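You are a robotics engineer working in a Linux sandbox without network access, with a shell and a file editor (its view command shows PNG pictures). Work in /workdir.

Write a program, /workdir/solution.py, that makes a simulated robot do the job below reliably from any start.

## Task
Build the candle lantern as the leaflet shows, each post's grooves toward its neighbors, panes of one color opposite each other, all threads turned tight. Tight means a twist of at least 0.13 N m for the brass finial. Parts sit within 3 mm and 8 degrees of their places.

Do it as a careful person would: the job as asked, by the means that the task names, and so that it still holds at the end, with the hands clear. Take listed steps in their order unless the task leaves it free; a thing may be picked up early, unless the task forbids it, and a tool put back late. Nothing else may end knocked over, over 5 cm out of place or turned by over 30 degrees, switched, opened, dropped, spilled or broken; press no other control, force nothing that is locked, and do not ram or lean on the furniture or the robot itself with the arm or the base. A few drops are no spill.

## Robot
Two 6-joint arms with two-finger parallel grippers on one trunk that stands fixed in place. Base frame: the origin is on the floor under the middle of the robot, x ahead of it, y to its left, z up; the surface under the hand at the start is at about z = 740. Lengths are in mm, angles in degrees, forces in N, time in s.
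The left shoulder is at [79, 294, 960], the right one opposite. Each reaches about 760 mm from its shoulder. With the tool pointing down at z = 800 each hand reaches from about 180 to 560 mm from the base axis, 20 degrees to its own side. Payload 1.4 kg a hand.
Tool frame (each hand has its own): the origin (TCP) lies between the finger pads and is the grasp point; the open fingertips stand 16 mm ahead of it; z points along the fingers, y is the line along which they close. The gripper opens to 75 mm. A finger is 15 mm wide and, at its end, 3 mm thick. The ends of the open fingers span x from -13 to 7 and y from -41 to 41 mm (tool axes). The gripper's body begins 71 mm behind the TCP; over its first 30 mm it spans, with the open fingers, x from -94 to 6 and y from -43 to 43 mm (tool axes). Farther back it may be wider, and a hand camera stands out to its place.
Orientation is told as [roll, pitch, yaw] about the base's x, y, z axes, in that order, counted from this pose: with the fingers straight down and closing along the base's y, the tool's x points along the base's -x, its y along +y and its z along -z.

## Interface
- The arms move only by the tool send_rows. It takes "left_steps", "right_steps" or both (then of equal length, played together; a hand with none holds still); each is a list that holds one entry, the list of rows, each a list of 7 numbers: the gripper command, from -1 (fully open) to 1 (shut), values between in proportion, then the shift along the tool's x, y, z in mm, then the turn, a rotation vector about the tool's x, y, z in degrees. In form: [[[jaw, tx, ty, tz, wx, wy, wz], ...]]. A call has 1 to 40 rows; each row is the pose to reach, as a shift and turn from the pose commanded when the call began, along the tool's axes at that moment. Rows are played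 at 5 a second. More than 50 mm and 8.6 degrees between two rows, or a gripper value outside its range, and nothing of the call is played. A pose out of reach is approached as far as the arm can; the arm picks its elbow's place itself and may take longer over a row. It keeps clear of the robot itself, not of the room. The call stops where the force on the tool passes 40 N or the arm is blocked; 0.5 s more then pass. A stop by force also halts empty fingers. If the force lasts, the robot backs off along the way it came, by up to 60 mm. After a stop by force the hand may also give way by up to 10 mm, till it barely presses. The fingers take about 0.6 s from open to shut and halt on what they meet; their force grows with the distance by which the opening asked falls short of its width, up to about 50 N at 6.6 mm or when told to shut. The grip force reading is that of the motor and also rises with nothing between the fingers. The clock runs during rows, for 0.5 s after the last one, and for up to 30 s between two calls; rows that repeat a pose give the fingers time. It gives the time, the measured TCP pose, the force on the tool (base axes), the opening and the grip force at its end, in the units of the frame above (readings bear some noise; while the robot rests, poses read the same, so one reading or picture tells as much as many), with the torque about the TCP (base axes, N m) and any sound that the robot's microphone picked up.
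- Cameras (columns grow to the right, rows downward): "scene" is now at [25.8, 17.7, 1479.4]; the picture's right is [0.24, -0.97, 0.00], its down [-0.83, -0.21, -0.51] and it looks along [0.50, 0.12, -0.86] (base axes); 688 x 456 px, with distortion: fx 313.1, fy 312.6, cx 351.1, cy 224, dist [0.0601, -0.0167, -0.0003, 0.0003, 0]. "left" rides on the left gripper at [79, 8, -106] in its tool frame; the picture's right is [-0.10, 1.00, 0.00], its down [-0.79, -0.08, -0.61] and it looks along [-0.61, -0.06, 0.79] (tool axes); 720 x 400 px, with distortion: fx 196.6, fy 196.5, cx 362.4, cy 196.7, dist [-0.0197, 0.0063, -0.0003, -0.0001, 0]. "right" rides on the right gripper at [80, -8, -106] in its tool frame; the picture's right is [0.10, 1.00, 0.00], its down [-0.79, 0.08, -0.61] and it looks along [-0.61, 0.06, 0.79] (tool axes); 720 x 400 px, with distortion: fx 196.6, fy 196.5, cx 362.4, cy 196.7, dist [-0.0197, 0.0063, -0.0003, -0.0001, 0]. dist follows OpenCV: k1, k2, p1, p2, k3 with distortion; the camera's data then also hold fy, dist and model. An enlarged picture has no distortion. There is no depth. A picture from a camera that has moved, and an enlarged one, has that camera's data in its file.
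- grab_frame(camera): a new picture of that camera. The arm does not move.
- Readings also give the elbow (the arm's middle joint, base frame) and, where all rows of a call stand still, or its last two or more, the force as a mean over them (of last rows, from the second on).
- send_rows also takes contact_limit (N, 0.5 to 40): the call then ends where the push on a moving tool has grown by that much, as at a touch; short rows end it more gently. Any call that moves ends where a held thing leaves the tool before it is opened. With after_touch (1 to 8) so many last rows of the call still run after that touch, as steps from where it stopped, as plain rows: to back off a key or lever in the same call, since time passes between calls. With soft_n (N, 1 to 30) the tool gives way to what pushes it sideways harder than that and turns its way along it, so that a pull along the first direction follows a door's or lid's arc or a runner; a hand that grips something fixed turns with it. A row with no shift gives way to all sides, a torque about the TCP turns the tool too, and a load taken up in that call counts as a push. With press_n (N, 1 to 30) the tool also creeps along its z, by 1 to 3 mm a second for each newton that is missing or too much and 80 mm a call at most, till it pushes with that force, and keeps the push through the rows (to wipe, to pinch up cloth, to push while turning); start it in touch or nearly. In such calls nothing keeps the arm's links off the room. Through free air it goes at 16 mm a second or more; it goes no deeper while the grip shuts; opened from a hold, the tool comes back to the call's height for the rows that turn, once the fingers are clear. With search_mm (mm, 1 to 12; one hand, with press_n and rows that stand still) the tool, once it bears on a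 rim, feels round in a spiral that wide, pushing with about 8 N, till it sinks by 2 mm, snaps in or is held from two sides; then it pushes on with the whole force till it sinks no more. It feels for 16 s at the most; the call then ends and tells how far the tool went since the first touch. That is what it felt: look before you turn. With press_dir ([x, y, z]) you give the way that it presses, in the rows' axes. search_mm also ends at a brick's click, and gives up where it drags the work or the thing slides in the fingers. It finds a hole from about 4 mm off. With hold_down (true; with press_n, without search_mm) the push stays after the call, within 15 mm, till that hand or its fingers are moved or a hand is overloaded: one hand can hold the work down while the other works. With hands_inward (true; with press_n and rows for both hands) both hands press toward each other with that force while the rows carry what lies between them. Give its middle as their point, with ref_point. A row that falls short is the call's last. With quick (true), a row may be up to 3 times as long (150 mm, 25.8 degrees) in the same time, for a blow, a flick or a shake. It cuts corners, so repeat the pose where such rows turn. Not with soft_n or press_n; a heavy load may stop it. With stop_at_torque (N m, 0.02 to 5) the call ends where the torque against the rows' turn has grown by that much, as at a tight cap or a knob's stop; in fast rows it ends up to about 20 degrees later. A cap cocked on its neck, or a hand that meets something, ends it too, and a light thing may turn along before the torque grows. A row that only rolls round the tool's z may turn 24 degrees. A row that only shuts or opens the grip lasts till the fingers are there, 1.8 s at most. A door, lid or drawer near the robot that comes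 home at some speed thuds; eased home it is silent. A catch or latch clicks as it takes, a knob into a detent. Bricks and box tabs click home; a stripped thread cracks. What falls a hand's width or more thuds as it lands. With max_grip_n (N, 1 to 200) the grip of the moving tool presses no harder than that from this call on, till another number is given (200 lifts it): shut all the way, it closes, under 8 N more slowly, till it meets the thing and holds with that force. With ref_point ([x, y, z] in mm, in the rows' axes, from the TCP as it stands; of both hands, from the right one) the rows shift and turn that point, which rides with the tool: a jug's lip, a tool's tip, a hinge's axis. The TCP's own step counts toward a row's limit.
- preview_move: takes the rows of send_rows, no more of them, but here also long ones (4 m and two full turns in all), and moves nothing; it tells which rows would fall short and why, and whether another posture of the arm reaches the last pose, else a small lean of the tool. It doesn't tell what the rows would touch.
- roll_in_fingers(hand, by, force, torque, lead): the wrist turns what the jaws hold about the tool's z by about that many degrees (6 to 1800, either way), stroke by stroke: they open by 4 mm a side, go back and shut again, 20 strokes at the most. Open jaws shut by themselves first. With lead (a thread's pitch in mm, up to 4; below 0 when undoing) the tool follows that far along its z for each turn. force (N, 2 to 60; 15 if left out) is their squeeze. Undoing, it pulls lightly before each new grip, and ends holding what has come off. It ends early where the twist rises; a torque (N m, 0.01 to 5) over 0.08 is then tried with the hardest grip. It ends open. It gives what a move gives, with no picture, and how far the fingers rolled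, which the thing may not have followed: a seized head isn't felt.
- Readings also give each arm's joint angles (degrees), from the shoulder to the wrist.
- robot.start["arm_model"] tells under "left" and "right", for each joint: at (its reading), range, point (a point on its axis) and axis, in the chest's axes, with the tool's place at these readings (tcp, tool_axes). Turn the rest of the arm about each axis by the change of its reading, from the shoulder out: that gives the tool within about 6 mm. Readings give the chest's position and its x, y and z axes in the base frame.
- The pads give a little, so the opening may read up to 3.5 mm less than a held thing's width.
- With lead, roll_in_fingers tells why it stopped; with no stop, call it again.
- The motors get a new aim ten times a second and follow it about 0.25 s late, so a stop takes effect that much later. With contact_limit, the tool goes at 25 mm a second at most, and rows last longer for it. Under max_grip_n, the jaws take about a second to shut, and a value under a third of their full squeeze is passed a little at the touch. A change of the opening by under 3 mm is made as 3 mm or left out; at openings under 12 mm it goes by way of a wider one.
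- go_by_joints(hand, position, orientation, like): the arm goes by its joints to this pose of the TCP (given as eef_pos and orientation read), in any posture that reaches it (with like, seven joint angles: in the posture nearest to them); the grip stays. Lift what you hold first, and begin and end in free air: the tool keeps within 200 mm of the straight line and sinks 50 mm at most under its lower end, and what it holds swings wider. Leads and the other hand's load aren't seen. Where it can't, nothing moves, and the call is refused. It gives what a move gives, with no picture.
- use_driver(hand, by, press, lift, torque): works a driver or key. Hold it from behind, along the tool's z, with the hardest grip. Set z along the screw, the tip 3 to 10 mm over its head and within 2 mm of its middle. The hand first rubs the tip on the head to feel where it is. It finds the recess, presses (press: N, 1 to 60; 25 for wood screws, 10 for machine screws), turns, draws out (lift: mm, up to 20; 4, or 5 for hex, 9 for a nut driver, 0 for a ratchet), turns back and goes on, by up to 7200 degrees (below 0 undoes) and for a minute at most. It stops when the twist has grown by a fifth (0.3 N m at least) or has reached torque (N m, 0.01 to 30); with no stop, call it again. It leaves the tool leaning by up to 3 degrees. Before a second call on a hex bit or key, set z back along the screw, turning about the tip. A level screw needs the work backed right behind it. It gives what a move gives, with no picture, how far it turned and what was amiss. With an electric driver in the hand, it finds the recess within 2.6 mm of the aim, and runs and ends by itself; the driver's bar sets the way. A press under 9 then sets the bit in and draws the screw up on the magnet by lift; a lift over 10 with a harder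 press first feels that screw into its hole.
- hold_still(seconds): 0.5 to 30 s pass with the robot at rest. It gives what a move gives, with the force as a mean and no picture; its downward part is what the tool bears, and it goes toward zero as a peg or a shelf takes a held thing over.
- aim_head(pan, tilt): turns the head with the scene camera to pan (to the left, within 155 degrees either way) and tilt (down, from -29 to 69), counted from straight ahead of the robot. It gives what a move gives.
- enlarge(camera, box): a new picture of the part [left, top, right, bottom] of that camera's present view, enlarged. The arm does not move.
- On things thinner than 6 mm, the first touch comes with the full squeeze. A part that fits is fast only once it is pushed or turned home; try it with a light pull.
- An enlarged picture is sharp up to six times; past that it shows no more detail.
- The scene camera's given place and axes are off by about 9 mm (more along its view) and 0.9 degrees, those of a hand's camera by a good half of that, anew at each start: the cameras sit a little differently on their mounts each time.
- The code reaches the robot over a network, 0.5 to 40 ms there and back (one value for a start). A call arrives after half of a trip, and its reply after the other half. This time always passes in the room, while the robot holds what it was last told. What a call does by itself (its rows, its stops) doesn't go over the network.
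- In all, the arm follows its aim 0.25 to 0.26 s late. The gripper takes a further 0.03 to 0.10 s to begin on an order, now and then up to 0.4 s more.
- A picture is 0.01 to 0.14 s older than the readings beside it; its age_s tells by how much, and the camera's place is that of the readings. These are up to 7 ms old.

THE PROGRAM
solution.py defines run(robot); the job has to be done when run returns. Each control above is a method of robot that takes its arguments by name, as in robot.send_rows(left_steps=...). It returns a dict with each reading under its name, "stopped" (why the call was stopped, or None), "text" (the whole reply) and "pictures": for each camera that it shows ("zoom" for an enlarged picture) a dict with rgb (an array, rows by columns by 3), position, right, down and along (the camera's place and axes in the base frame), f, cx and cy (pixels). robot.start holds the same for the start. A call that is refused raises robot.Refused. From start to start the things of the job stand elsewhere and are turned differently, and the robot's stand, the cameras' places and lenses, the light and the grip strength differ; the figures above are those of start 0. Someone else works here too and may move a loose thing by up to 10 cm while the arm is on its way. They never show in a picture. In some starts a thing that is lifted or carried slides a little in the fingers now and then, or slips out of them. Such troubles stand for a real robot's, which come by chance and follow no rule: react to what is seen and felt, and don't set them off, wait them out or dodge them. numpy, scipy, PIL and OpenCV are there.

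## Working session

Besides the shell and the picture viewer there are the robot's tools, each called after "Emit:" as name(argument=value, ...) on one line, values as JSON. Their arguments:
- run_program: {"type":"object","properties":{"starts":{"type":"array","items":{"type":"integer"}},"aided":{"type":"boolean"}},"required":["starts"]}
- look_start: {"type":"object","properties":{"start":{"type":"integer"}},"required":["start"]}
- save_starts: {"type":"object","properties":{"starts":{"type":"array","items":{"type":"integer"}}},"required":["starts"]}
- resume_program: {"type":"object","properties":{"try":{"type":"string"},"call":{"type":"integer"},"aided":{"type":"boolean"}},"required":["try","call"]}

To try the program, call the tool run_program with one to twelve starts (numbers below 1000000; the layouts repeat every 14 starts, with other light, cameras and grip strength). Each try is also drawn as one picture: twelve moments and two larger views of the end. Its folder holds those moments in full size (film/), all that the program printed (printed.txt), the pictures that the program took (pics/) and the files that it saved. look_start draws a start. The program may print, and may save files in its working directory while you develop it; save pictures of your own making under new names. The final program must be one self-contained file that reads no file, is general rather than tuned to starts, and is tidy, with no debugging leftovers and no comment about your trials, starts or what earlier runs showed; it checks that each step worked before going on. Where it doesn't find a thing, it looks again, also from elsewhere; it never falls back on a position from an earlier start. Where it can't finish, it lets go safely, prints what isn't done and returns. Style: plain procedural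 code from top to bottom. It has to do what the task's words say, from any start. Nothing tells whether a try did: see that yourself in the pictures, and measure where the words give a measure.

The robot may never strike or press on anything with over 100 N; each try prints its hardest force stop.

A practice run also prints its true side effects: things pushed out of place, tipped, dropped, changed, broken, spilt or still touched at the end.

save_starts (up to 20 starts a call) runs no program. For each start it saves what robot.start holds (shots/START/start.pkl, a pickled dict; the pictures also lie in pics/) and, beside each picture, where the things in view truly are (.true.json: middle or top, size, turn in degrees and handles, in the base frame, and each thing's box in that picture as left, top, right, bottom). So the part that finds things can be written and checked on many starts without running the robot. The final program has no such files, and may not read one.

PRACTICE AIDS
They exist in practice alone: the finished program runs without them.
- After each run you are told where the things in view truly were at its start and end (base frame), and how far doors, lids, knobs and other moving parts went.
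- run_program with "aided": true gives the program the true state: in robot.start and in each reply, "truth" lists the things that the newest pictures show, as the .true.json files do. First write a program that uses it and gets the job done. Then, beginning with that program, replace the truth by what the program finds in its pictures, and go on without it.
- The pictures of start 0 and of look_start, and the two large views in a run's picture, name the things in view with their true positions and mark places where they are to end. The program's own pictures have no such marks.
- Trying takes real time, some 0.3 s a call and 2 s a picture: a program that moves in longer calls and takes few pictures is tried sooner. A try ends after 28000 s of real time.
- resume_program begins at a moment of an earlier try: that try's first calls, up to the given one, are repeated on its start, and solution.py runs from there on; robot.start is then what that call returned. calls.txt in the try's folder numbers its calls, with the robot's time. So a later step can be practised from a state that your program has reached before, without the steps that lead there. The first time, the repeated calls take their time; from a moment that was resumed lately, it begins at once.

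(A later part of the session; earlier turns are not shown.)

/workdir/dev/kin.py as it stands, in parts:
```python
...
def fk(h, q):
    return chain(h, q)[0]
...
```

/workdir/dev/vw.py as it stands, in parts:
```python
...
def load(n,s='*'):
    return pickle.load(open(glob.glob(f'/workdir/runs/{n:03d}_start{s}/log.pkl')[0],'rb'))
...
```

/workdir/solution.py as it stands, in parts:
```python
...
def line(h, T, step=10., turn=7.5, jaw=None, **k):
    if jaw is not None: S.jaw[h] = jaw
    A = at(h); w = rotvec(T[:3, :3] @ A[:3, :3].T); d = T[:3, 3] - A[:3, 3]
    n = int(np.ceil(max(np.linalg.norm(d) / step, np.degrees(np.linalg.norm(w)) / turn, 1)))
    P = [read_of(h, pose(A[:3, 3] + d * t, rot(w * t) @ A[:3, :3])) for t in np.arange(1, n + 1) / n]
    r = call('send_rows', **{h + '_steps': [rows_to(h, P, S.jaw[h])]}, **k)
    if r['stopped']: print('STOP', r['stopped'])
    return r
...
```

View /workdir/v/a.png

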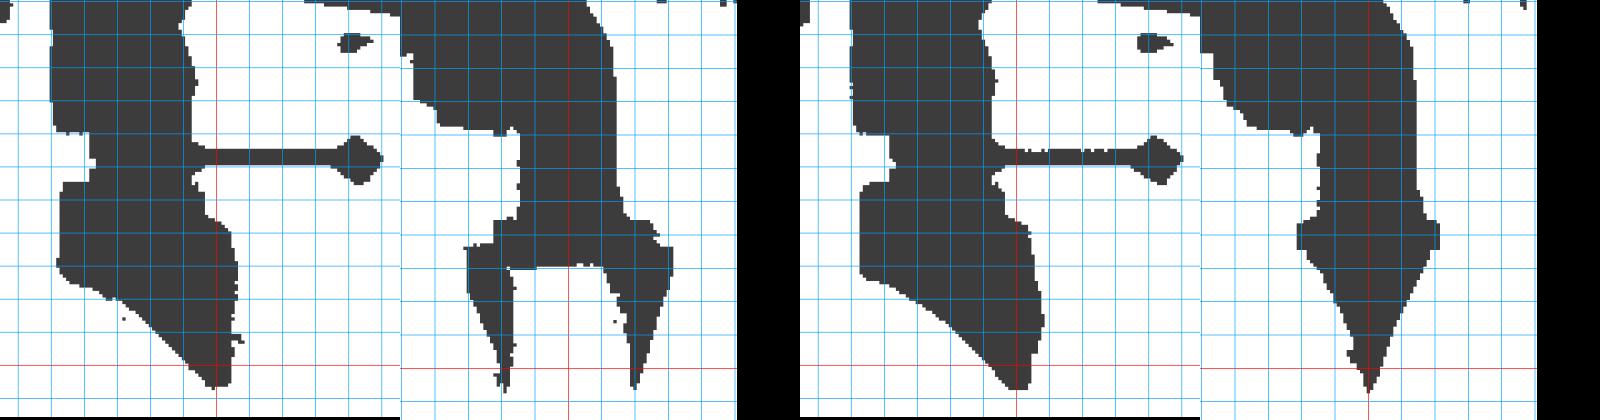

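```bash
mkdir -p /workdir/src; cd /workdir/src; cat > p1_kin.py <<'E'
"""Builds the candle lantern.

The program keeps a small model of the table: each thing has a shape and a pose, and the poses are fitted to the
edges and colours in the pictures. Both arms are first calibrated against that model. Each part is then taken,
lined up with its place under the eyes of the hand cameras, set in by feel and checked.
Lengths are in mm, angles in degrees, forces in N. A pose is a 4 x 4 matrix.
"""
from functools import lru_cache
from types import SimpleNamespace as Record

import cv2
import numpy as np
from scipy.optimize import least_squares
from scipy.spatial import ConvexHull, cKDTree
from scipy.spatial.transform import Rotation

TABLE = 740.
SIDE = {'left': 1., 'right': -1.}
OTHER = {'left': 'right', 'right': 'left'}
JOINT_LOW = np.array([-148., -88., 20., -88., 2., -118.])
JOINT_HIGH = np.array([173., 118., 175., 88., 178., 118.])
UP = np.array([0., 0., 1.])
FINGERS_DOWN = np.diag([-1., 1., -1.])

world = Record(robot=None, reply=None, bodies={}, arms={}, lenses={}, random=np.random.default_rng(0))


class Trouble(Exception):
    """A step did not go as planned."""


# ---------------------------------------------------------------- poses

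def rotation(vector):
    vector = np.asarray(vector, float)
    matrices = Rotation.from_rotvec(vector.reshape(-1, 3), degrees=True).as_matrix()
    return matrices.reshape(vector.shape[:-1] + (3, 3))


def about(axis, angle):
    return rotation(np.asarray(angle, float)[..., None] * axis)


def pose(position=(0, 0, 0), axes=np.eye(3)):
    position = np.asarray(position, float)
    T = np.zeros(np.broadcast_shapes(position.shape[:-1], axes.shape[:-2]) + (4, 4))
    T[..., :3, :3], T[..., :3, 3], T[..., 3, 3] = axes, position, 1
    return T


def upright(position=(0, 0, 0), yaw=0.):
    return pose(position, about(UP, yaw))


def tool(position, yaw=0., tilt=0.):
    """A hand whose fingers point down, swung by tilt toward the direction yaw."""
    return pose(position, about(UP, yaw) @ about([0, -1, 0], tilt) @ FINGERS_DOWN)


def raised(T, height):
    return pose(np.asarray(height, float)[..., None] * UP) @ T


def inverse(T):
    axes = np.swapaxes(T[..., :3, :3], -1, -2)
    return pose(-(axes @ T[..., :3, 3:])[..., 0], axes)


def apply(T, points):
    return np.asarray(points, float) @ np.swapaxes(T[..., :3, :3], -1, -2) + T[..., None, :3, 3]


def from_six(six):
    six = np.asarray(six, float)
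    return pose(six[..., :3], rotation(six[..., 3:]))


def to_six(T):
    turn = Rotation.from_matrix(T[..., :3, :3].reshape(-1, 3, 3)).as_rotvec(degrees=True)
    return np.concatenate([T[..., :3, 3], turn.reshape(T.shape[:-2] + (3,))], -1)


def length(vector):
    return np.linalg.norm(vector, axis=-1)


def wrap(angle, period=360.):
    return (angle + period / 2) % period - period / 2


def yaw_of(T):
    return np.degrees(np.arctan2(T[..., 1, 0] - T[..., 0, 1], T[..., 0, 0] + T[..., 1, 1]))


def lean_of(T):
    return np.degrees(np.arccos(np.clip(T[..., 2, 2], -1, 1)))


def bearing(vector):
    return np.degrees(np.arctan2(vector[..., 1], vector[..., 0]))


def between(A, B, step, turn=7.):
    """Poses along the straight way from A to B, without A."""
    six = to_six(inverse(A) @ B)
    count = int(np.ceil(max(length(six[:3]) / step, length(six[3:]) / turn, 1e-6)))
    return A @ from_six(np.arange(1, count + 1)[:, None] / count * six)


# ---------------------------------------------------------------- arms

def shoulder(hand):
    return np.array([60., 300. * SIDE[hand], 960.])


def arm_plane(azimuth):
    """The normal of the arm's plane, and a function for the direction in it at an angle from the vertical."""
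    ahead = about(UP, azimuth)
    return ahead[..., 1], lambda a: np.sin(np.radians(a))[..., None] * ahead[..., 0] + np.cos(np.radians(a))[..., None] * UP


def chain(hand, joints):
    """The pose of the tool, and the places of shoulder, elbow and the two wrist joints."""
    side = SIDE[hand]
    q = np.moveaxis(np.asarray(joints, float), -1, 0)
    normal, way = arm_plane(-side * q[0])
    root = shoulder(hand) + 20 * way(90.)
    elbow = root + 264 * way(q[1])
    bend = elbow + 245 * way(q[1] + q[2]) + 60 * way(q[1] + q[2] - 90)
    pitch = q[1] + q[2] + q[3]
    wrist = bend + 74 * way(pitch)
    axes = about(side * way(pitch - 90), q[4] - 90) @ np.stack([-way(pitch - 90), normal, way(pitch)], -1)
    axes = axes @ about(UP, -side * q[5])
    return pose(wrist + axes @ [44, 0, 166.6], axes), np.stack([root, elbow, bend, wrist], -2)


def solve_joints(hand, T):
    """The joint angles for a pose of the tool; not a number where it is out of reach."""
    side = SIDE[hand]
    x, z = T[..., :3, 0], T[..., :3, 2]
    wrist = T[..., :3, 3] - 44 * x - 166.6 * z - shoulder(hand)
    azimuth = bearing(wrist)
    normal, way = arm_plane(azimuth)
    pitch = wrap(np.degrees(np.arctan2((z * way(90.)).sum(-1), z[..., 2])) - 108) + 108
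    bend = wrist - 20 * way(90.) - 74 * way(pitch)
    forearm = np.hypot(245, 60)
    cosine = (length(bend) ** 2 - 264 ** 2 - forearm ** 2) / (2 * 264 * forearm)
    fold = np.arccos(np.where(np.abs(cosine) <= 1, cosine, np.nan))
    q1 = np.degrees(np.arctan2((bend * way(90.)).sum(-1), bend[..., 2])
                    - np.arctan2(forearm * np.sin(fold), 264 + forearm * cosine))
    q2 = np.degrees(fold + np.arctan2(60, 245))
    q4 = 90 + side * np.degrees(np.arcsin(np.clip((z * normal).sum(-1), -1, 1)))
    back = -way(pitch - 90)
    q5 = -side * np.degrees(np.arctan2((np.cross(back, x) * z).sum(-1), (back * x).sum(-1)))
    return np.stack([-side * azimuth, q1, q2, pitch - q1 - q2, q4, q5], -1)


def joints_for(hand, T):
    """The true joint angles that bring the tool to a true pose."""
    return solve_joints(hand, pose(-world.arms[hand].shift) @ T)


def tool_at(hand, joints):
    return pose(world.arms[hand].shift) @ chain(hand, joints)[0]


def slack(hand, joints):
    """How far the joints are from their limits, both truly and as they read; negative out of reach."""
    both = np.stack([joints, joints - world.arms[hand].offsets])
    return np.nan_to_num(np.minimum(both - JOINT_LOW, JOINT_HIGH - both).min((0, -1)), nan=-99.)


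def arm_balls(hand, joints):
    """The middles of balls of radius BALL that cover the arm from the shoulder to the wrist."""
    points = chain(hand, joints)[1] + world.arms[hand].shift
    share = np.linspace(0, 1, 6, endpoint=False)[:, None]
    links = [points[..., i:i + 1, :] * (1 - share) + points[..., i + 1:i + 2, :] * share for i in (0, 1)]
    return np.concatenate(links + [points[..., 2:, :]], -2)


E
cat > p2_shapes.py <<'E'
# ---------------------------------------------------------------- shapes
# A shape has convex solids (for hiding, colour and clearance) and the edges that show in pictures.

BALL = 52.
CORNERS = np.array([(1, 1), (-1, 1), (-1, -1), (1, -1)])
BASE_TOP, POCKET_FLOOR, RECESS_FLOOR, ROD_TOP, ROD_PITCH = 18., 14., 15., 159., 50.
POST_HEIGHT, PANE_HEIGHT, FRAME_HEIGHT, CUP_FLOOR = 124., 119., 10., 3.
HOLDER_TOP, RACK_FLOOR, RACK_TOP = 12., 8., 30.
PEGS, SLOTS = (-75, -25, 25, 75), (-70, -20, 20, 70)


def rectangle(half_x, half_y, x=0., y=0.):
    return CORNERS * (half_x, half_y) + (x, y)


def circle(radius, x=0., y=0., count=12):
    angle = np.arange(count) * 2 * np.pi / count
    return np.column_stack([x + radius * np.cos(angle), y + radius * np.sin(angle)])


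def at_height(outline, z):
    return np.column_stack([outline, np.full(len(outline), z)])


def prism(outline, low, high):
    return np.vstack([at_height(outline, low), at_height(outline, high)])


def rim(outline, z):
    points = at_height(outline, z)
    return list(zip(points, np.roll(points, -1, 0)))


def ring(radius, z, x=0., y=0.):
    return rim(circle(radius, x, y, int(16 + 4 * radius)), z)


def cage(outline, low, high):
    return rim(outline, low) + rim(outline, high) + list(zip(at_height(outline, low), at_height(outline, high)))


def line_points(lines, spacing=1.):
    """Points along lines, and the direction of the line at each."""
    points, ways = [np.zeros((0, 3))], [np.zeros((0, 3))]
    for start, end in np.array(lines, float):
        count = max(int(length(end - start) / spacing), 1)
        points.append(start + (end - start) * (np.arange(count)[:, None] + .5) / count)
        ways.append(np.tile((end - start) / length(end - start), (count, 1)))
    return np.vstack(points), np.vstack(ways)


def faces_of(corners):
    """The planes of a convex solid, as rows of normal and offset."""
    planes = ConvexHull(corners).equations
    return planes[np.unique(planes.round(4) + 0., axis=0, return_index=True)[1]]


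def skin_of(corners, spacing=7.):
    """Points spread over a convex solid."""
    points = []
    for a, b, c in corners[ConvexHull(corners).simplices]:
        count = int(np.ceil(max(length(a - b), length(b - c), length(c - a)) / spacing * 1.5))
        i, j = np.array([(i, j) for i in range(count + 1) for j in range(count + 1 - i)]).T / count
        points.append(a + i[:, None] * (b - a) + j[:, None] * (c - a))
    points = np.vstack(points)
    return points[np.unique((points // spacing).astype(int), axis=0, return_index=True)[1]]


def shape(colour, solids, lines=(), tubes=(), balls=()):
    """Tubes are upright, as x, y, low, high and radius; balls lie on the axis, as height and radius."""
    outer = [prism(circle(r, x, y), low, high) for x, y, low, high, r in tubes]
    solids = [np.asarray(solid, float) for solid in solids] + outer
    corners = np.vstack(solids)
    low, high = corners.min(0), corners.max(0)
    skins = [skin_of(solid) for solid in solids]
    points, ways = line_points(lines) if len(lines) else (np.zeros((0, 3)),) * 2
    box = prism(rectangle(*(high - low)[:2] / 2, *(high + low)[:2] / 2), low[2], high[2])
    return Record(colour=colour, solids=solids, faces=[faces_of(solid) for solid in solids], skin=np.vstack(skins),
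                  paint=np.vstack(skins[:max(len(solids) - len(outer), 1)]), points=points, ways=ways, tubes=tubes,
                  balls=balls, box=box, middle=(low + high) / 2, radius=length(high - low) / 2)


def base_shape():
    lines = cage(rectangle(70, 70), 0, BASE_TOP) + ring(26, BASE_TOP)
    for x, y in CORNERS * ROD_PITCH:
        lines += rim(rectangle(10.8, 10.8, x, y), BASE_TOP) + ring(1.7, ROD_TOP, x, y)
    rods = [(x, y, BASE_TOP, ROD_TOP - 1, 2.4) for x, y in CORNERS * ROD_PITCH]
    return shape('walnut', [prism(rectangle(70, 70), 0, BASE_TOP)], lines, rods)


def frame_shape():
    lines = cage(rectangle(70, 70), 0, FRAME_HEIGHT) + cage(rectangle(38, 38), 0, FRAME_HEIGHT)
    for x, y in CORNERS * ROD_PITCH:
        lines += ring(3.5, FRAME_HEIGHT, x, y) + ring(3.5, 0, x, y)
    bars = [rectangle(70, 16, 0, 54 * s) for s in (1, -1)] + [rectangle(16, 70, 54 * s, 0) for s in (1, -1)]
    return shape('walnut', [prism(bar, 0, FRAME_HEIGHT) for bar in bars], lines)


def post_shape():
    """The grooves are in the faces toward +x and +y."""
    g, d = 3.1, 5.
    outline = np.array([(-10, -10), (10, -10), (10, -g), (d, -g), (d, g), (10, g), (10, 10), (g, 10), (g, d), (-g, d),
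                        (-g, 10), (-10, 10)])
    blocks = [rectangle((x + 10) / 2, (y + 10) / 2, (x - 10) / 2, (y - 10) / 2) for x, y in ((d, d), (10, -g), (-g, 10))]
    blocks.append(rectangle((10 - g) / 2, (10 - g) / 2, (10 + g) / 2, (10 + g) / 2))
    return shape('pine', [prism(block, 0, POST_HEIGHT) for block in blocks],
                 cage(outline, 0, POST_HEIGHT) + ring(3, POST_HEIGHT))


def block_shape(colour, blocks):
    return shape(colour, [prism(*block) for block in blocks], sum((cage(*block) for block in blocks), []))


def rack_shape():
    ridges = [(rectangle(55, 4, 0, y + 7.5 * s), RACK_FLOOR, RACK_TOP) for y in SLOTS for s in (1, -1)]
    return block_shape('pine', [(rectangle(55, 90), 0, RACK_FLOOR)] + ridges)


@lru_cache
def hand_shape(side, opening):
    solids = [prism(rectangle(50, 43, -44), -90, -70), prism(circle(30, -44), -140, -90),
              prism(rectangle(14, 19, -81), -112, -90), prism(circle(50, -46), -200, -140),
              prism(rectangle(46, 9, 30, 5 * side), -132, -118), prism(rectangle(17, 14, 85, 8 * side), -141, -107)]
    lines = []
    for s in (1, -1):
        flip = np.array([1, s, 1])
        sections = [(16, -6, 5, 2.5), (-6, -20, 7, 5.5), (-40, -60, 8, 19), (-56, -94, 8, 24), (-71, -94, 8, 24)]
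        slices = [at_height(np.array([(x, opening / 2 + y) for x in (low, high) for y in (0, thick)]), z) * flip
                  for z, low, high, thick in sections]
        solids += [np.vstack(slices[:2]), np.vstack(slices[1:3]), np.vstack(slices[2:])]
        lines += list((FINGER_EDGES + (0, opening / 2, 0)) * flip)
    solids.append(prism(rectangle(50, opening / 2 + 1, -44), -71, -61))
    return shape('grey', solids, lines)


FINGER_EDGES = np.array([[(6, 2.5, 14), (6, 5, -4)], [(6, 6, -7), (6, 20, -45)], [(3, 0, 16), (-4, 0, 16)], [(-8, 0, 13), (-50, 0, -35)]])
SHAPES = {
    'base': base_shape(),
    'frame': frame_shape(),
    'post': post_shape(),
    'holder': block_shape('pine', [(rectangle(100, 28), 0, HOLDER_TOP)]),
    'rack': rack_shape(),
    'pink pane': block_shape('pink', [(rectangle(44.5, 2.5), 0, PANE_HEIGHT)]),
    'teal pane': block_shape('teal', [(rectangle(44.5, 2.5), 0, PANE_HEIGHT)]),
    'cup': shape('brass', [], ring(25, 0) + ring(25, 18) + ring(22, 18), [(0, 0, 0, 18, 25)]),
    'candle': shape('ivory', [], ring(20, 0) + ring(20, 60), [(0, 0, 0, 60, 20)]),
    'finial': shape('brass', [], ring(11, 0) + ring(11, 13), [(0, 0, 0, 13, 11)], [(18.5, 6.5)]),
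}


# ---------------------------------------------------------------- the model of the table
# A body lies at the pose "local" in its parent: on the table, in a holder, in the lantern or in a hand.

def add_body(name, kind, local, parent=None):
    world.bodies[name] = Record(name=name, kind=kind, shape=SHAPES.get(kind), local=local, parent=parent)
    return world.bodies[name]


def where(body):
    return body.local if body.parent is None else where(body.parent) @ body.local


def put(body, T):
    body.local = T if body.parent is None else inverse(where(body.parent)) @ T


def attach(body, parent):
    T = where(body)
    body.parent = parent
    put(body, T)


def lineage(body):
    return [] if body is None else [body] + lineage(body.parent)


def family(root):
    """A body with all that it carries."""
    return [b for b in world.bodies.values() if b.shape and any(a is root for a in lineage(b))]


def things(*kinds):
    return [b for b in world.bodies.values() if b.kind in (kinds or SHAPES)]


def spot(body):
    return where(body)[:3, 3]


E
python - <<'E'
import time; t=time.time()
exec(open('p1_kin.py').read()); exec(open('p2_shapes.py').read()); print(time.time()-t)
import sys; sys.path.insert(0,'../dev'); import kin
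r=np.random.default_rng(0)
for h in SIDE:
    Q=np.array([0,10,90,30,90,0])+r.uniform(-40,40,(5,6)); T,P=chain(h,Q)
    print(np.abs(T-[kin.fk(h,np.radians(q)) for q in Q]).max(), np.abs(solve_joints(h,T)-Q).max(), np.abs(solve_joints(h,T[0])-Q[0]).max(), np.abs(chain(h,Q[0])[0]-T[0]).max())
print({k:(len(s.skin),len(s.points)) for k,s in SHAPES.items()}); t=time.time(); print(len(hand_shape(1,30).skin), time.time()-t)
E
```

```text
0.5355515480041504
2.2737367544323206e-13 1.2079226507921703e-13 1.2079226507921703e-13 0.0
2.2737367544323206e-13 1.0658141036401503e-13 1.0658141036401503e-13 0.0
{'base': (1337, 1736), 'frame': (952, 2048), 'post': (524, 1708), 'holder': (564, 1072), 'rack': (1880, 5672), 'pink pane': (508, 852), 'teal pane': (508, 852), 'cup': (136, 336), 'candle': (218, 192), 'finial': (32, 120)}
3053 0.026290178298950195
```

```bash
cd /workdir/src; cat > p3_move.py <<'E'
# ---------------------------------------------------------------- moving

def command(name, **arguments):
    reply = getattr(world.robot, name)(**arguments)
    if 'clock' in reply:
        world.reply = reply
        note_readings()
    return reply


def read_pose(hand):
    axes = Rotation.from_euler('xyz', world.reply[hand + '_orientation'], degrees=True).as_matrix()
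    return pose(world.reply[hand + '_eef_pos'], axes @ FINGERS_DOWN)


def note_readings():
    for hand, arm in world.arms.items():
        joints = solve_joints(hand, read_pose(hand))
        if np.isnan(joints).any():
            joints = np.delete(world.reply[hand + '_joint angles'], 2)
        arm.joints = joints + arm.offsets
        arm.opening = world.reply[hand + '_grip_width']
        arm.force = np.array(world.reply[hand + '_force'])
        arm.body.local = tool_at(hand, arm.joints)
        arm.body.shape = hand_shape(SIDE[hand], round(max(arm.opening, 0), 1))


def hand_pose(hand):
    return world.arms[hand].body.local


def aim_of(hand):
    """The true pose that the arm was last told to take."""
    arm = world.arms[hand]
    joints = solve_joints(hand, arm.aim) + arm.offsets
    return tool_at(hand, arm.joints if np.isnan(joints).any() else joints)


def load_of(hand):
    return next((b for b in things() if b.parent is world.arms[hand].body), None)


def play(hand, joints, **options):
    """Sends the arm through these true joint angles. Gives the reason if it was stopped."""
    arm = world.arms[hand]
    if np.isnan(joints).any():
        raise Trouble('a pose is out of reach')
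    poses = chain(hand, joints - arm.offsets)[0]
    for first in range(0, len(poses), 40):
        part = poses[first:first + 40]
        rows = [[arm.jaw] + row for row in to_six(inverse(arm.aim) @ part).tolist()]
        stopped = command('send_rows', **{hand + '_steps': [rows]}, **options)['stopped']
        miss = to_six(inverse(part[-1]) @ read_pose(hand))
        astray = length(miss[:3]) > 8 or length(miss[3:]) > 2
        arm.aim = read_pose(hand) if stopped or astray else part[-1] @ from_six(0 * miss)
        if stopped or astray:
            return stopped or 'fell short'
    return None


def glide(hand, T, step=20., **options):
    """Moves the tool along a straight line."""
    return play(hand, joints_for(hand, between(aim_of(hand), T, step)), **options)


def set_jaws(hand, opening, rows=1, **options):
    arm = world.arms[hand]
    arm.jaw = float(np.clip(1 - 2 * opening / 75, -1, 1))
    command('send_rows', **{hand + '_steps': [[[arm.jaw, 0, 0, 0, 0, 0, 0]] * rows]}, **options)


def surroundings(hand, ignore=()):
    """Points on all that this arm must keep clear of."""
    own = family(world.arms[hand].body) + list(ignore)
    points = [apply(where(b), b.shape.skin) for b in world.bodies.values() if b.shape and not any(b is o for o in own)]
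    ball = skin_of(prism(circle(BALL, count=6), -BALL / 2, BALL / 2), 30)
    trunk = [(0, 0, z) for z in range(750, 1450, 50)] + [shoulder(h) - z * UP for h in SIDE for z in (0, 50, 100)]
    middles = np.vstack([arm_balls(OTHER[hand], world.arms[OTHER[hand]].joints), trunk])
    points = np.vstack(points + [(middles[:, None] + ball).reshape(-1, 3)])
    return Record(points=points, tree=cKDTree(points))


def stack_faces(faces):
    most = max(len(f) for f in faces)
    return np.array([f[np.arange(most) % len(f)] for f in faces])


def bulk(solids):
    corners = np.vstack(solids)
    return Record(faces=stack_faces([faces_of(s) for s in solids]), corners=corners, low=corners.min(0), high=corners.max(0))


def hand_bulk(hand, opening):
    return bulk(hand_shape(SIDE[hand], round(opening)).solids)


def loaded_bulk(hand):
    arm = world.arms[hand]
    loads = [apply(inverse(hand_pose(hand)) @ where(b), b.shape.box) for b in family(arm.body)[1:]]
    return bulk(arm.body.shape.solids + loads)


def clearance(hand, joints, mover, around, most=30.):
    """For each set of joint angles, the gap between the arm and the table or the points around, up to most."""
    T = tool_at(hand, joints)
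    gaps = np.minimum(apply(T, mover.corners)[..., 2].min(-1) - TABLE + 3, most)
    gaps = np.minimum(gaps, around.tree.query(arm_balls(hand, joints)[:, 8:], distance_upper_bound=BALL + most)[0].min(-1) - BALL)
    middles = apply(T, [(mover.low + mover.high) / 2])[:, 0]
    for i, near in enumerate(around.tree.query_ball_point(middles, length(mover.high - mover.low) / 2 + most)):
        points = apply(inverse(T[i]), around.points[near])
        points = points[((points > mover.low - most) & (points < mover.high + most)).all(-1)]
        if len(points):
            gaps[i] = min(gaps[i], (mover.faces[..., :3] @ points.T + mover.faces[..., 3:]).max(1).min())
    return gaps


def sweep(hand, joints):
    """The places of the tool, the camera side of the hand and the elbow: their travel measures a move."""
    T, points = chain(hand, joints)
    return np.concatenate([apply(T, [(0, 0, 0), (90, 0, -110), (-90, 0, -60)]), points[..., 1:2, :]], -2)


def joint_steps(hand, start, end, step, turn=7.5):
    fine = start + (end - start) * np.linspace(0, 1, 13)[:, None]
    T = chain(hand, fine)[0]
    count = 12 * max(length(np.diff(sweep(hand, fine), axis=0)).max() / step,
                     length(to_six(inverse(T[:-1]) @ T[1:])[:, 3:]).max() / turn, 1e-3)
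    count = int(np.ceil(count))
    return start + (end - start) * (np.arange(1, count + 1) / count)[:, None]


def find_route(hand, goal, margin):
    """Joint angles to pass through on a free way to the goal, or None."""
    start = world.arms[hand].joints
    mover, around = loaded_bulk(hand), surroundings(hand)
    ends = np.array([start, goal])
    end_gaps, end_sweeps = clearance(hand, ends, mover, around, margin), sweep(hand, ends)

    def free(joints):
        away = length(sweep(hand, joints)[:, None] - end_sweeps).max(-1)
        need = np.minimum((np.maximum(end_gaps, -1) - 2 + .15 * away).min(-1), margin)
        return clearance(hand, joints, mover, around, margin) >= need - 1e-6

    def passable(a, b):
        steps = joint_steps(hand, a, b, 14.)
        return all(free(steps[k::4]).all() for k in range(min(4, len(steps))))

    if passable(start, goal):
        return [goal]
    for spread in (12, 25, 40):
        share = np.clip(world.random.uniform(-.3, 1.3, (90, 1)), 0, 1)
        vias = start + (goal - start) * share + world.random.normal((0, -1, 0, 0, 0, 0), .7, (90, 6)) * spread
        vias = vias[slack(hand, vias) > 2]
        nodes = np.vstack([ends, vias[free(vias)]])
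        places = sweep(hand, nodes)
        cost = length(places[:, None] - places).max(-1) + np.abs(nodes[:, None] - nodes).max(-1) + 20
        cost[0, 1] = cost[1, 0] = np.inf
        checked = set()
        for _ in range(60):
            distance, before = dijkstra(cost, indices=1, return_predecessors=True)
            if np.isinf(distance[0]):
                break
            way = [0]
            while way[-1] != 1:
                way.append(before[way[-1]])
            for a, b in zip(way, way[1:]):
                if (a, b) not in checked and not passable(nodes[a], nodes[b]):
                    cost[a, b] = cost[b, a] = np.inf
                    break
                checked.add((a, b))
            else:
                return nodes[way[1:]]
    return None


def travel(hand, goal, margin=22.):
    """Takes the arm to these joint angles, round all that is known."""
    route = None if np.isnan(goal).any() else find_route(hand, goal, margin)
    if route is None:
        raise Trouble('no free way for the %s arm' % hand)
    step = 30. if load_of(hand) else 45.
    ends = [world.arms[hand].joints] + list(route)
    stopped = play(hand, np.vstack([joint_steps(hand, a, b, step) for a, b in zip(ends, ends[1:])]))
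    if stopped:
        raise Trouble('the %s arm was stopped: %s' % (hand, stopped))


def park(hand):
    """Swings the arm aside, out of the way and out of the scene camera's view."""
    goal = joints_for(hand, tool(shoulder(hand) + (20, 270 * SIDE[hand], 90), 85 * SIDE[hand], 30))
    if np.abs(goal - world.arms[hand].joints).max() > 10:
        travel(hand, goal)


def begin(robot):
    world.robot, world.reply = robot, robot.start
    world.bodies.clear()
    for camera, picture in robot.start['pictures'].items():
        world.lenses[camera] = Record(size=np.array(picture['rgb'].shape[1::-1]), f=picture['f'],
                                      centre=np.array([picture['cx'], picture['cy']]), k1=picture.get('dist', [0])[0])
    for hand in SIDE:
        body = add_body(hand + ' hand', 'hand', read_pose(hand))
        mount = inverse(read_pose(hand)) @ camera_pose(robot.start['pictures'][hand])
        add_body(hand, 'camera', mount, body)
        world.arms[hand] = Record(body=body, mount=mount, aim=read_pose(hand), jaw=-1., offsets=np.zeros(6), shift=np.zeros(3))
    note_readings()


E
sed -i 's/^from scipy.optimize import least_squares/from scipy.optimize import least_squares\nfrom scipy.sparse.csgraph import dijkstra/' p1_kin.py
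cat > p4_see.py <<'E'
# ---------------------------------------------------------------- pictures

def camera_pose(picture):
    u, _, v = np.linalg.svd(np.column_stack([picture['right'], picture['down'], picture['along']]))
    return pose(picture['position'], u @ v)


def snap(camera, points, pad=12.):
    """An enlarged picture of the part of a camera's view that holds these points."""
    lens = world.lenses[camera]
    seen = apply(inverse(where(world.bodies[camera])), points)
    slope = np.clip(seen[:, :2] / np.maximum(seen[:, 2:], 1), -2.2, 2.2)
    pixels = np.clip(slope * (1 + lens.k1 * (slope ** 2).sum(1, keepdims=True)) * lens.f + lens.centre, 0, lens.size)
    half = np.clip(np.ptp(pixels, axis=0) / 2 + pad, lens.size / 12, lens.size / 2)
    middle = np.clip((pixels.min(0) + pixels.max(0)) / 2, half, lens.size - half)
    box = np.concatenate([middle - half, middle + half])
    return as_picture(camera, command('enlarge', camera=camera, box=box.tolist())['pictures']['zoom'])


def as_picture(camera, data):
    return Record(camera=world.bodies[camera], rgb=data['rgb'], f=data['f'], centre=np.array([data['cx'], data['cy']]),
                  smooth=cv2.GaussianBlur(data['rgb'].astype(np.float32), (0, 0), .7), size=np.array(data['rgb'].shape[1::-1]))


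def corners_of(bodies):
    return np.vstack([apply(where(b), b.shape.box) for b in bodies])


def share_in_view(hand, T, points):
    """For poses of the hand, the share of the points that its camera sees past the fingers."""
    seen = apply(inverse(T @ world.bodies[hand].local), points)
    x, y = np.moveaxis(seen[..., :2] / np.maximum(seen[..., 2:], 1), -1, 0)
    return ((seen[..., 2] > 60) & (np.abs(x) < 1.2) & (y > -.92) & (y < -.12)).mean(-1)


def random_hand_poses(hand, low, high, count):
    """Reachable poses with the tool in a box, and their joint angles."""
    position = world.random.uniform(low, high, (count, 3))
    yaw = bearing(position - shoulder(hand)) + world.random.uniform(-110, 110, count)
    T = tool(position, yaw, world.random.uniform(-10, 75, count)) @ pose(axes=about([1, 0, 0], world.random.normal(0, 14, count)))
    joints = joints_for(hand, T)
    reached = slack(hand, joints) > 5
    return T[reached], joints[reached]


def calibrated_camera(hand, readings, errors):
    """The camera's true pose at joint readings; errors are six joint offsets, the arm's shift and the mount's pose."""
    return pose(errors[6:9]) @ chain(hand, readings + errors[:6])[0] @ world.arms[hand].mount @ from_six(errors[9:])


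ERROR_SPREAD = np.array([2, 2, 2, 4, 3, 3, 15, 15, 10, 5, 5, 5, .6, .6, .6])


def calibration_views(hand, marks, count):
    """Joint angles from which the marks are in view, chosen to tell most about the arm's errors."""
    T, joints = random_hand_poses(hand, (200, 200 * SIDE[hand] - 350, 930), (620, 200 * SIDE[hand] + 350, 1120), 20000)
    shown = np.array([(share_in_view(hand, T, corners_of([b])) > .9) & (length(T[:, :3, 3] - spot(b)) < 430) for b in marks])
    joints = joints[np.argsort(-shown.sum(0).clip(0, 2), kind='stable')[:min(500, shown.any(0).sum())]]
    joints = joints[clearance(hand, joints, loaded_bulk(hand), surroundings(hand), 65) > 60]
    if len(joints) < count:
        raise Trouble('no views for calibrating the %s arm' % hand)
    back = inverse(calibrated_camera(hand, joints, np.zeros(15)))
    slopes = np.stack([to_six(back @ calibrated_camera(hand, joints, e * 1e-3)) * 1e3 for e in np.diag(ERROR_SPREAD)], -1)
    slopes /= np.array([.7, .7, .7, .15, .15, .15])[:, None]
    gains = np.swapaxes(slopes, 1, 2) @ slopes
    known, chosen = np.eye(15), []
    for _ in range(count):
        best = np.linalg.slogdet(known + gains)[1].argmax()
        known = known + gains[best]
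        chosen.append(joints[best])
    ordered = [world.arms[hand].joints]
    while chosen:
        ordered.append(chosen.pop(np.abs(np.array(chosen) - ordered[-1]).max(1).argmin()))
    return ordered[1:]


E
cat > x_dev.py <<'E'
# ---- dev hooks
import pickle, time
LOG = []
_command = command
def command(name, **k):
    r = _command(name, **k)
    if 'truth' in r: world.truth = r['truth']
    if name == 'enlarge':
        p = dict(r['pictures']['zoom']); p['cam'] = k['camera']; p['box'] = k['box']; p['tag'] = getattr(world, 'tag', '')
        p['rgb'] = cv2.imencode('.png', p['rgb'])[1]
        p['r'] = {a: v for a, v in world.reply.items() if a not in ('pictures', 'text', 'truth')}; p['truth'] = r.get('truth')
        LOG.append(p)
    return r
def dump():
    s = dict(world.robot.start); s['pictures'] = {c: dict(p, rgb=np.zeros(p['rgb'].shape[:2] + (0,))) for c, p in s['pictures'].items()}
    pickle.dump(dict(log=LOG, start=s), open('log.pkl', 'wb'))
def from_truth(t):
    g = lambda n: [x for x in t if n in x['name']]
    at = lambda x, z=0: upright([x['centre'][0], x['centre'][1], TABLE + z], x['yaw'])
    for n in ('base', 'frame', 'cup', 'pillar'):
        for x in g(n): add_body(n.replace('pillar', 'candle'), n.replace('pillar', 'candle'), at(x))
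    for i, x in enumerate(g('finial')): add_body('finial %d' % i, 'finial', at(x))
    for n, par, z in (('grooved', 'holder', 12), ('pane', 'rack', 8)):
        if not g(n): continue
        p = add_body(par, par, upright([*np.mean([x['centre'] for x in g(n)], 0)[:2], TABLE], g(n)[0]['yaw']))
        for i, x in enumerate(g(n)):
            k = 'post' if n == 'grooved' else x['name']
            attach(add_body('%s %d' % (k, i), k, at(x, z)), p)
E
cat > e_survey.py <<'E'
def run(robot):
    t0 = time.time(); begin(robot); from_truth(robot.start['truth'])
    for h in SIDE: park(h)
    r = command('aim_head', pan=5, tilt=55); print('aim_head pictures', list(r.get('pictures', {})))
    world.tag = 'full'; r = command('enlarge', camera='scene', box=[0, 0, 688, 456]); print('clock' in r, r['pictures']['zoom']['rgb'].shape)
    add_body('scene', 'camera', camera_pose(r['pictures']['zoom']))
    world.tag = 'tile'
    for y in (-400, 0, 400):
        p = snap('scene', prism(rectangle(300, 210, 490, y), 740, 880), 0); print(p.size, round(p.f))
    from_truth(world.truth)
    for n in ('base', 'frame', 'holder', 'rack'):
        world.tag = n; p = snap('scene', corners_of(family(world.bodies[n])), 8); print(p.size, round(p.f))
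    marks = things('base', 'frame', 'holder')
    for h in SIDE:
        t = time.time(); views = calibration_views(h, marks, 9); print('plan', round(time.time() - t, 1))
        for i, q in enumerate(views):
            travel(h, q, 45); world.tag = 'cal'
            seen = [b for b in marks if share_in_view(h, hand_pose(h), corners_of([b])) > .5]
            p = snap(h, corners_of(sum((family(b) for b in seen), [])), 35 if i < 2 else 25)
            if i in (2, 5, 8):
                world.tag = 'tips'; snap(h, apply(hand_pose(h), [(5, 45, 16), (5, -45, 16), (5, 55, -30), (5, -55, -30)]), 14)
        park(h)
    print('real', round(time.time() - t0), 'clock', world.reply['clock']); dump()
E
cat p1*.py p2*.py p3*.py p4*.py x_dev.py e_survey.py > ../solution.py
cat > fake.py <<'E'
import pickle, json, glob
def lib(extra=''):
    src = ''.join(open(f).read() for f in sorted(glob.glob('/workdir/src/p[0-9]*.py'))) + open('/workdir/src/x_dev.py').read() + extra
    open('/tmp/lib.py', 'w').write(src); return compile(src, '/tmp/lib.py', 'exec')
class Fake:
    "kinematic stand-in for the robot"
    def __init__(s, n, g):
        s.g = g; s.start = pickle.load(open(f'/workdir/shots/{n}/start.pkl', 'rb')); s.r = {k: v for k, v in s.start.items() if k != 'pictures'}
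        s.start['truth'] = json.load(open(f'/workdir/shots/{n}/pics/000_scene.true.json'))['things']; s.rows = 0
    def send_rows(s, **k):
        g = s.g; np = g['np']
        for h in ('left', 'right'):
            if h + '_steps' in k:
                rows = np.array(k[h + '_steps'][0]); s.rows += len(rows); P = g['from_six'](np.vstack([np.zeros(6), rows[:, 1:]])); d = g['to_six'](g['inverse'](P[:-1]) @ P[1:])
                m = 3 if k.get('quick') else 1
                assert g['length'](d[:, :3]).max() < 50 * m and g['length'](d[:, 3:]).max() < 8.6 * m
                T = g['world'].arms[h].aim @ P[-1]
                s.r[h + '_eef_pos'] = T[:3, 3].tolist(); s.r[h + '_orientation'] = g['Rotation'].from_matrix(T[:3, :3] @ g['FINGERS_DOWN']).as_euler('xyz', degrees=True).tolist()
                s.r[h + '_grip_width'] = (1 - rows[-1, 0]) * 37.5; s.r['clock'] += .5 + .2 * len(rows)
        return dict(s.r, stopped=None)
E
python - <<'E'
from fake import *
exec(lib())
for n in range(14):
    R=Fake(n,globals()); t=time.time(); begin(R); from_truth(R.start['truth'])
    for h in SIDE: park(h)
    for h in SIDE:
        for q in calibration_views(h, things('base','frame','holder'), 9): travel(h,q,45)
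        park(h)
    print(n,len(things()),round(time.time()-t,1),round(R.r['clock']))
E
```

```text
0 18 0.5 70
1 17 0.4 66
2 18 0.4 64
3 18 0.4 61
4 18 0.4 72
5 18 0.4 71
6 18 0.4 67
7 17 0.4 62
8 18 0.4 66
9 18 0.3 65
10 18 0.4 61
11 18 0.5 64
12 18 0.4 60
13 18 0.4 64
```

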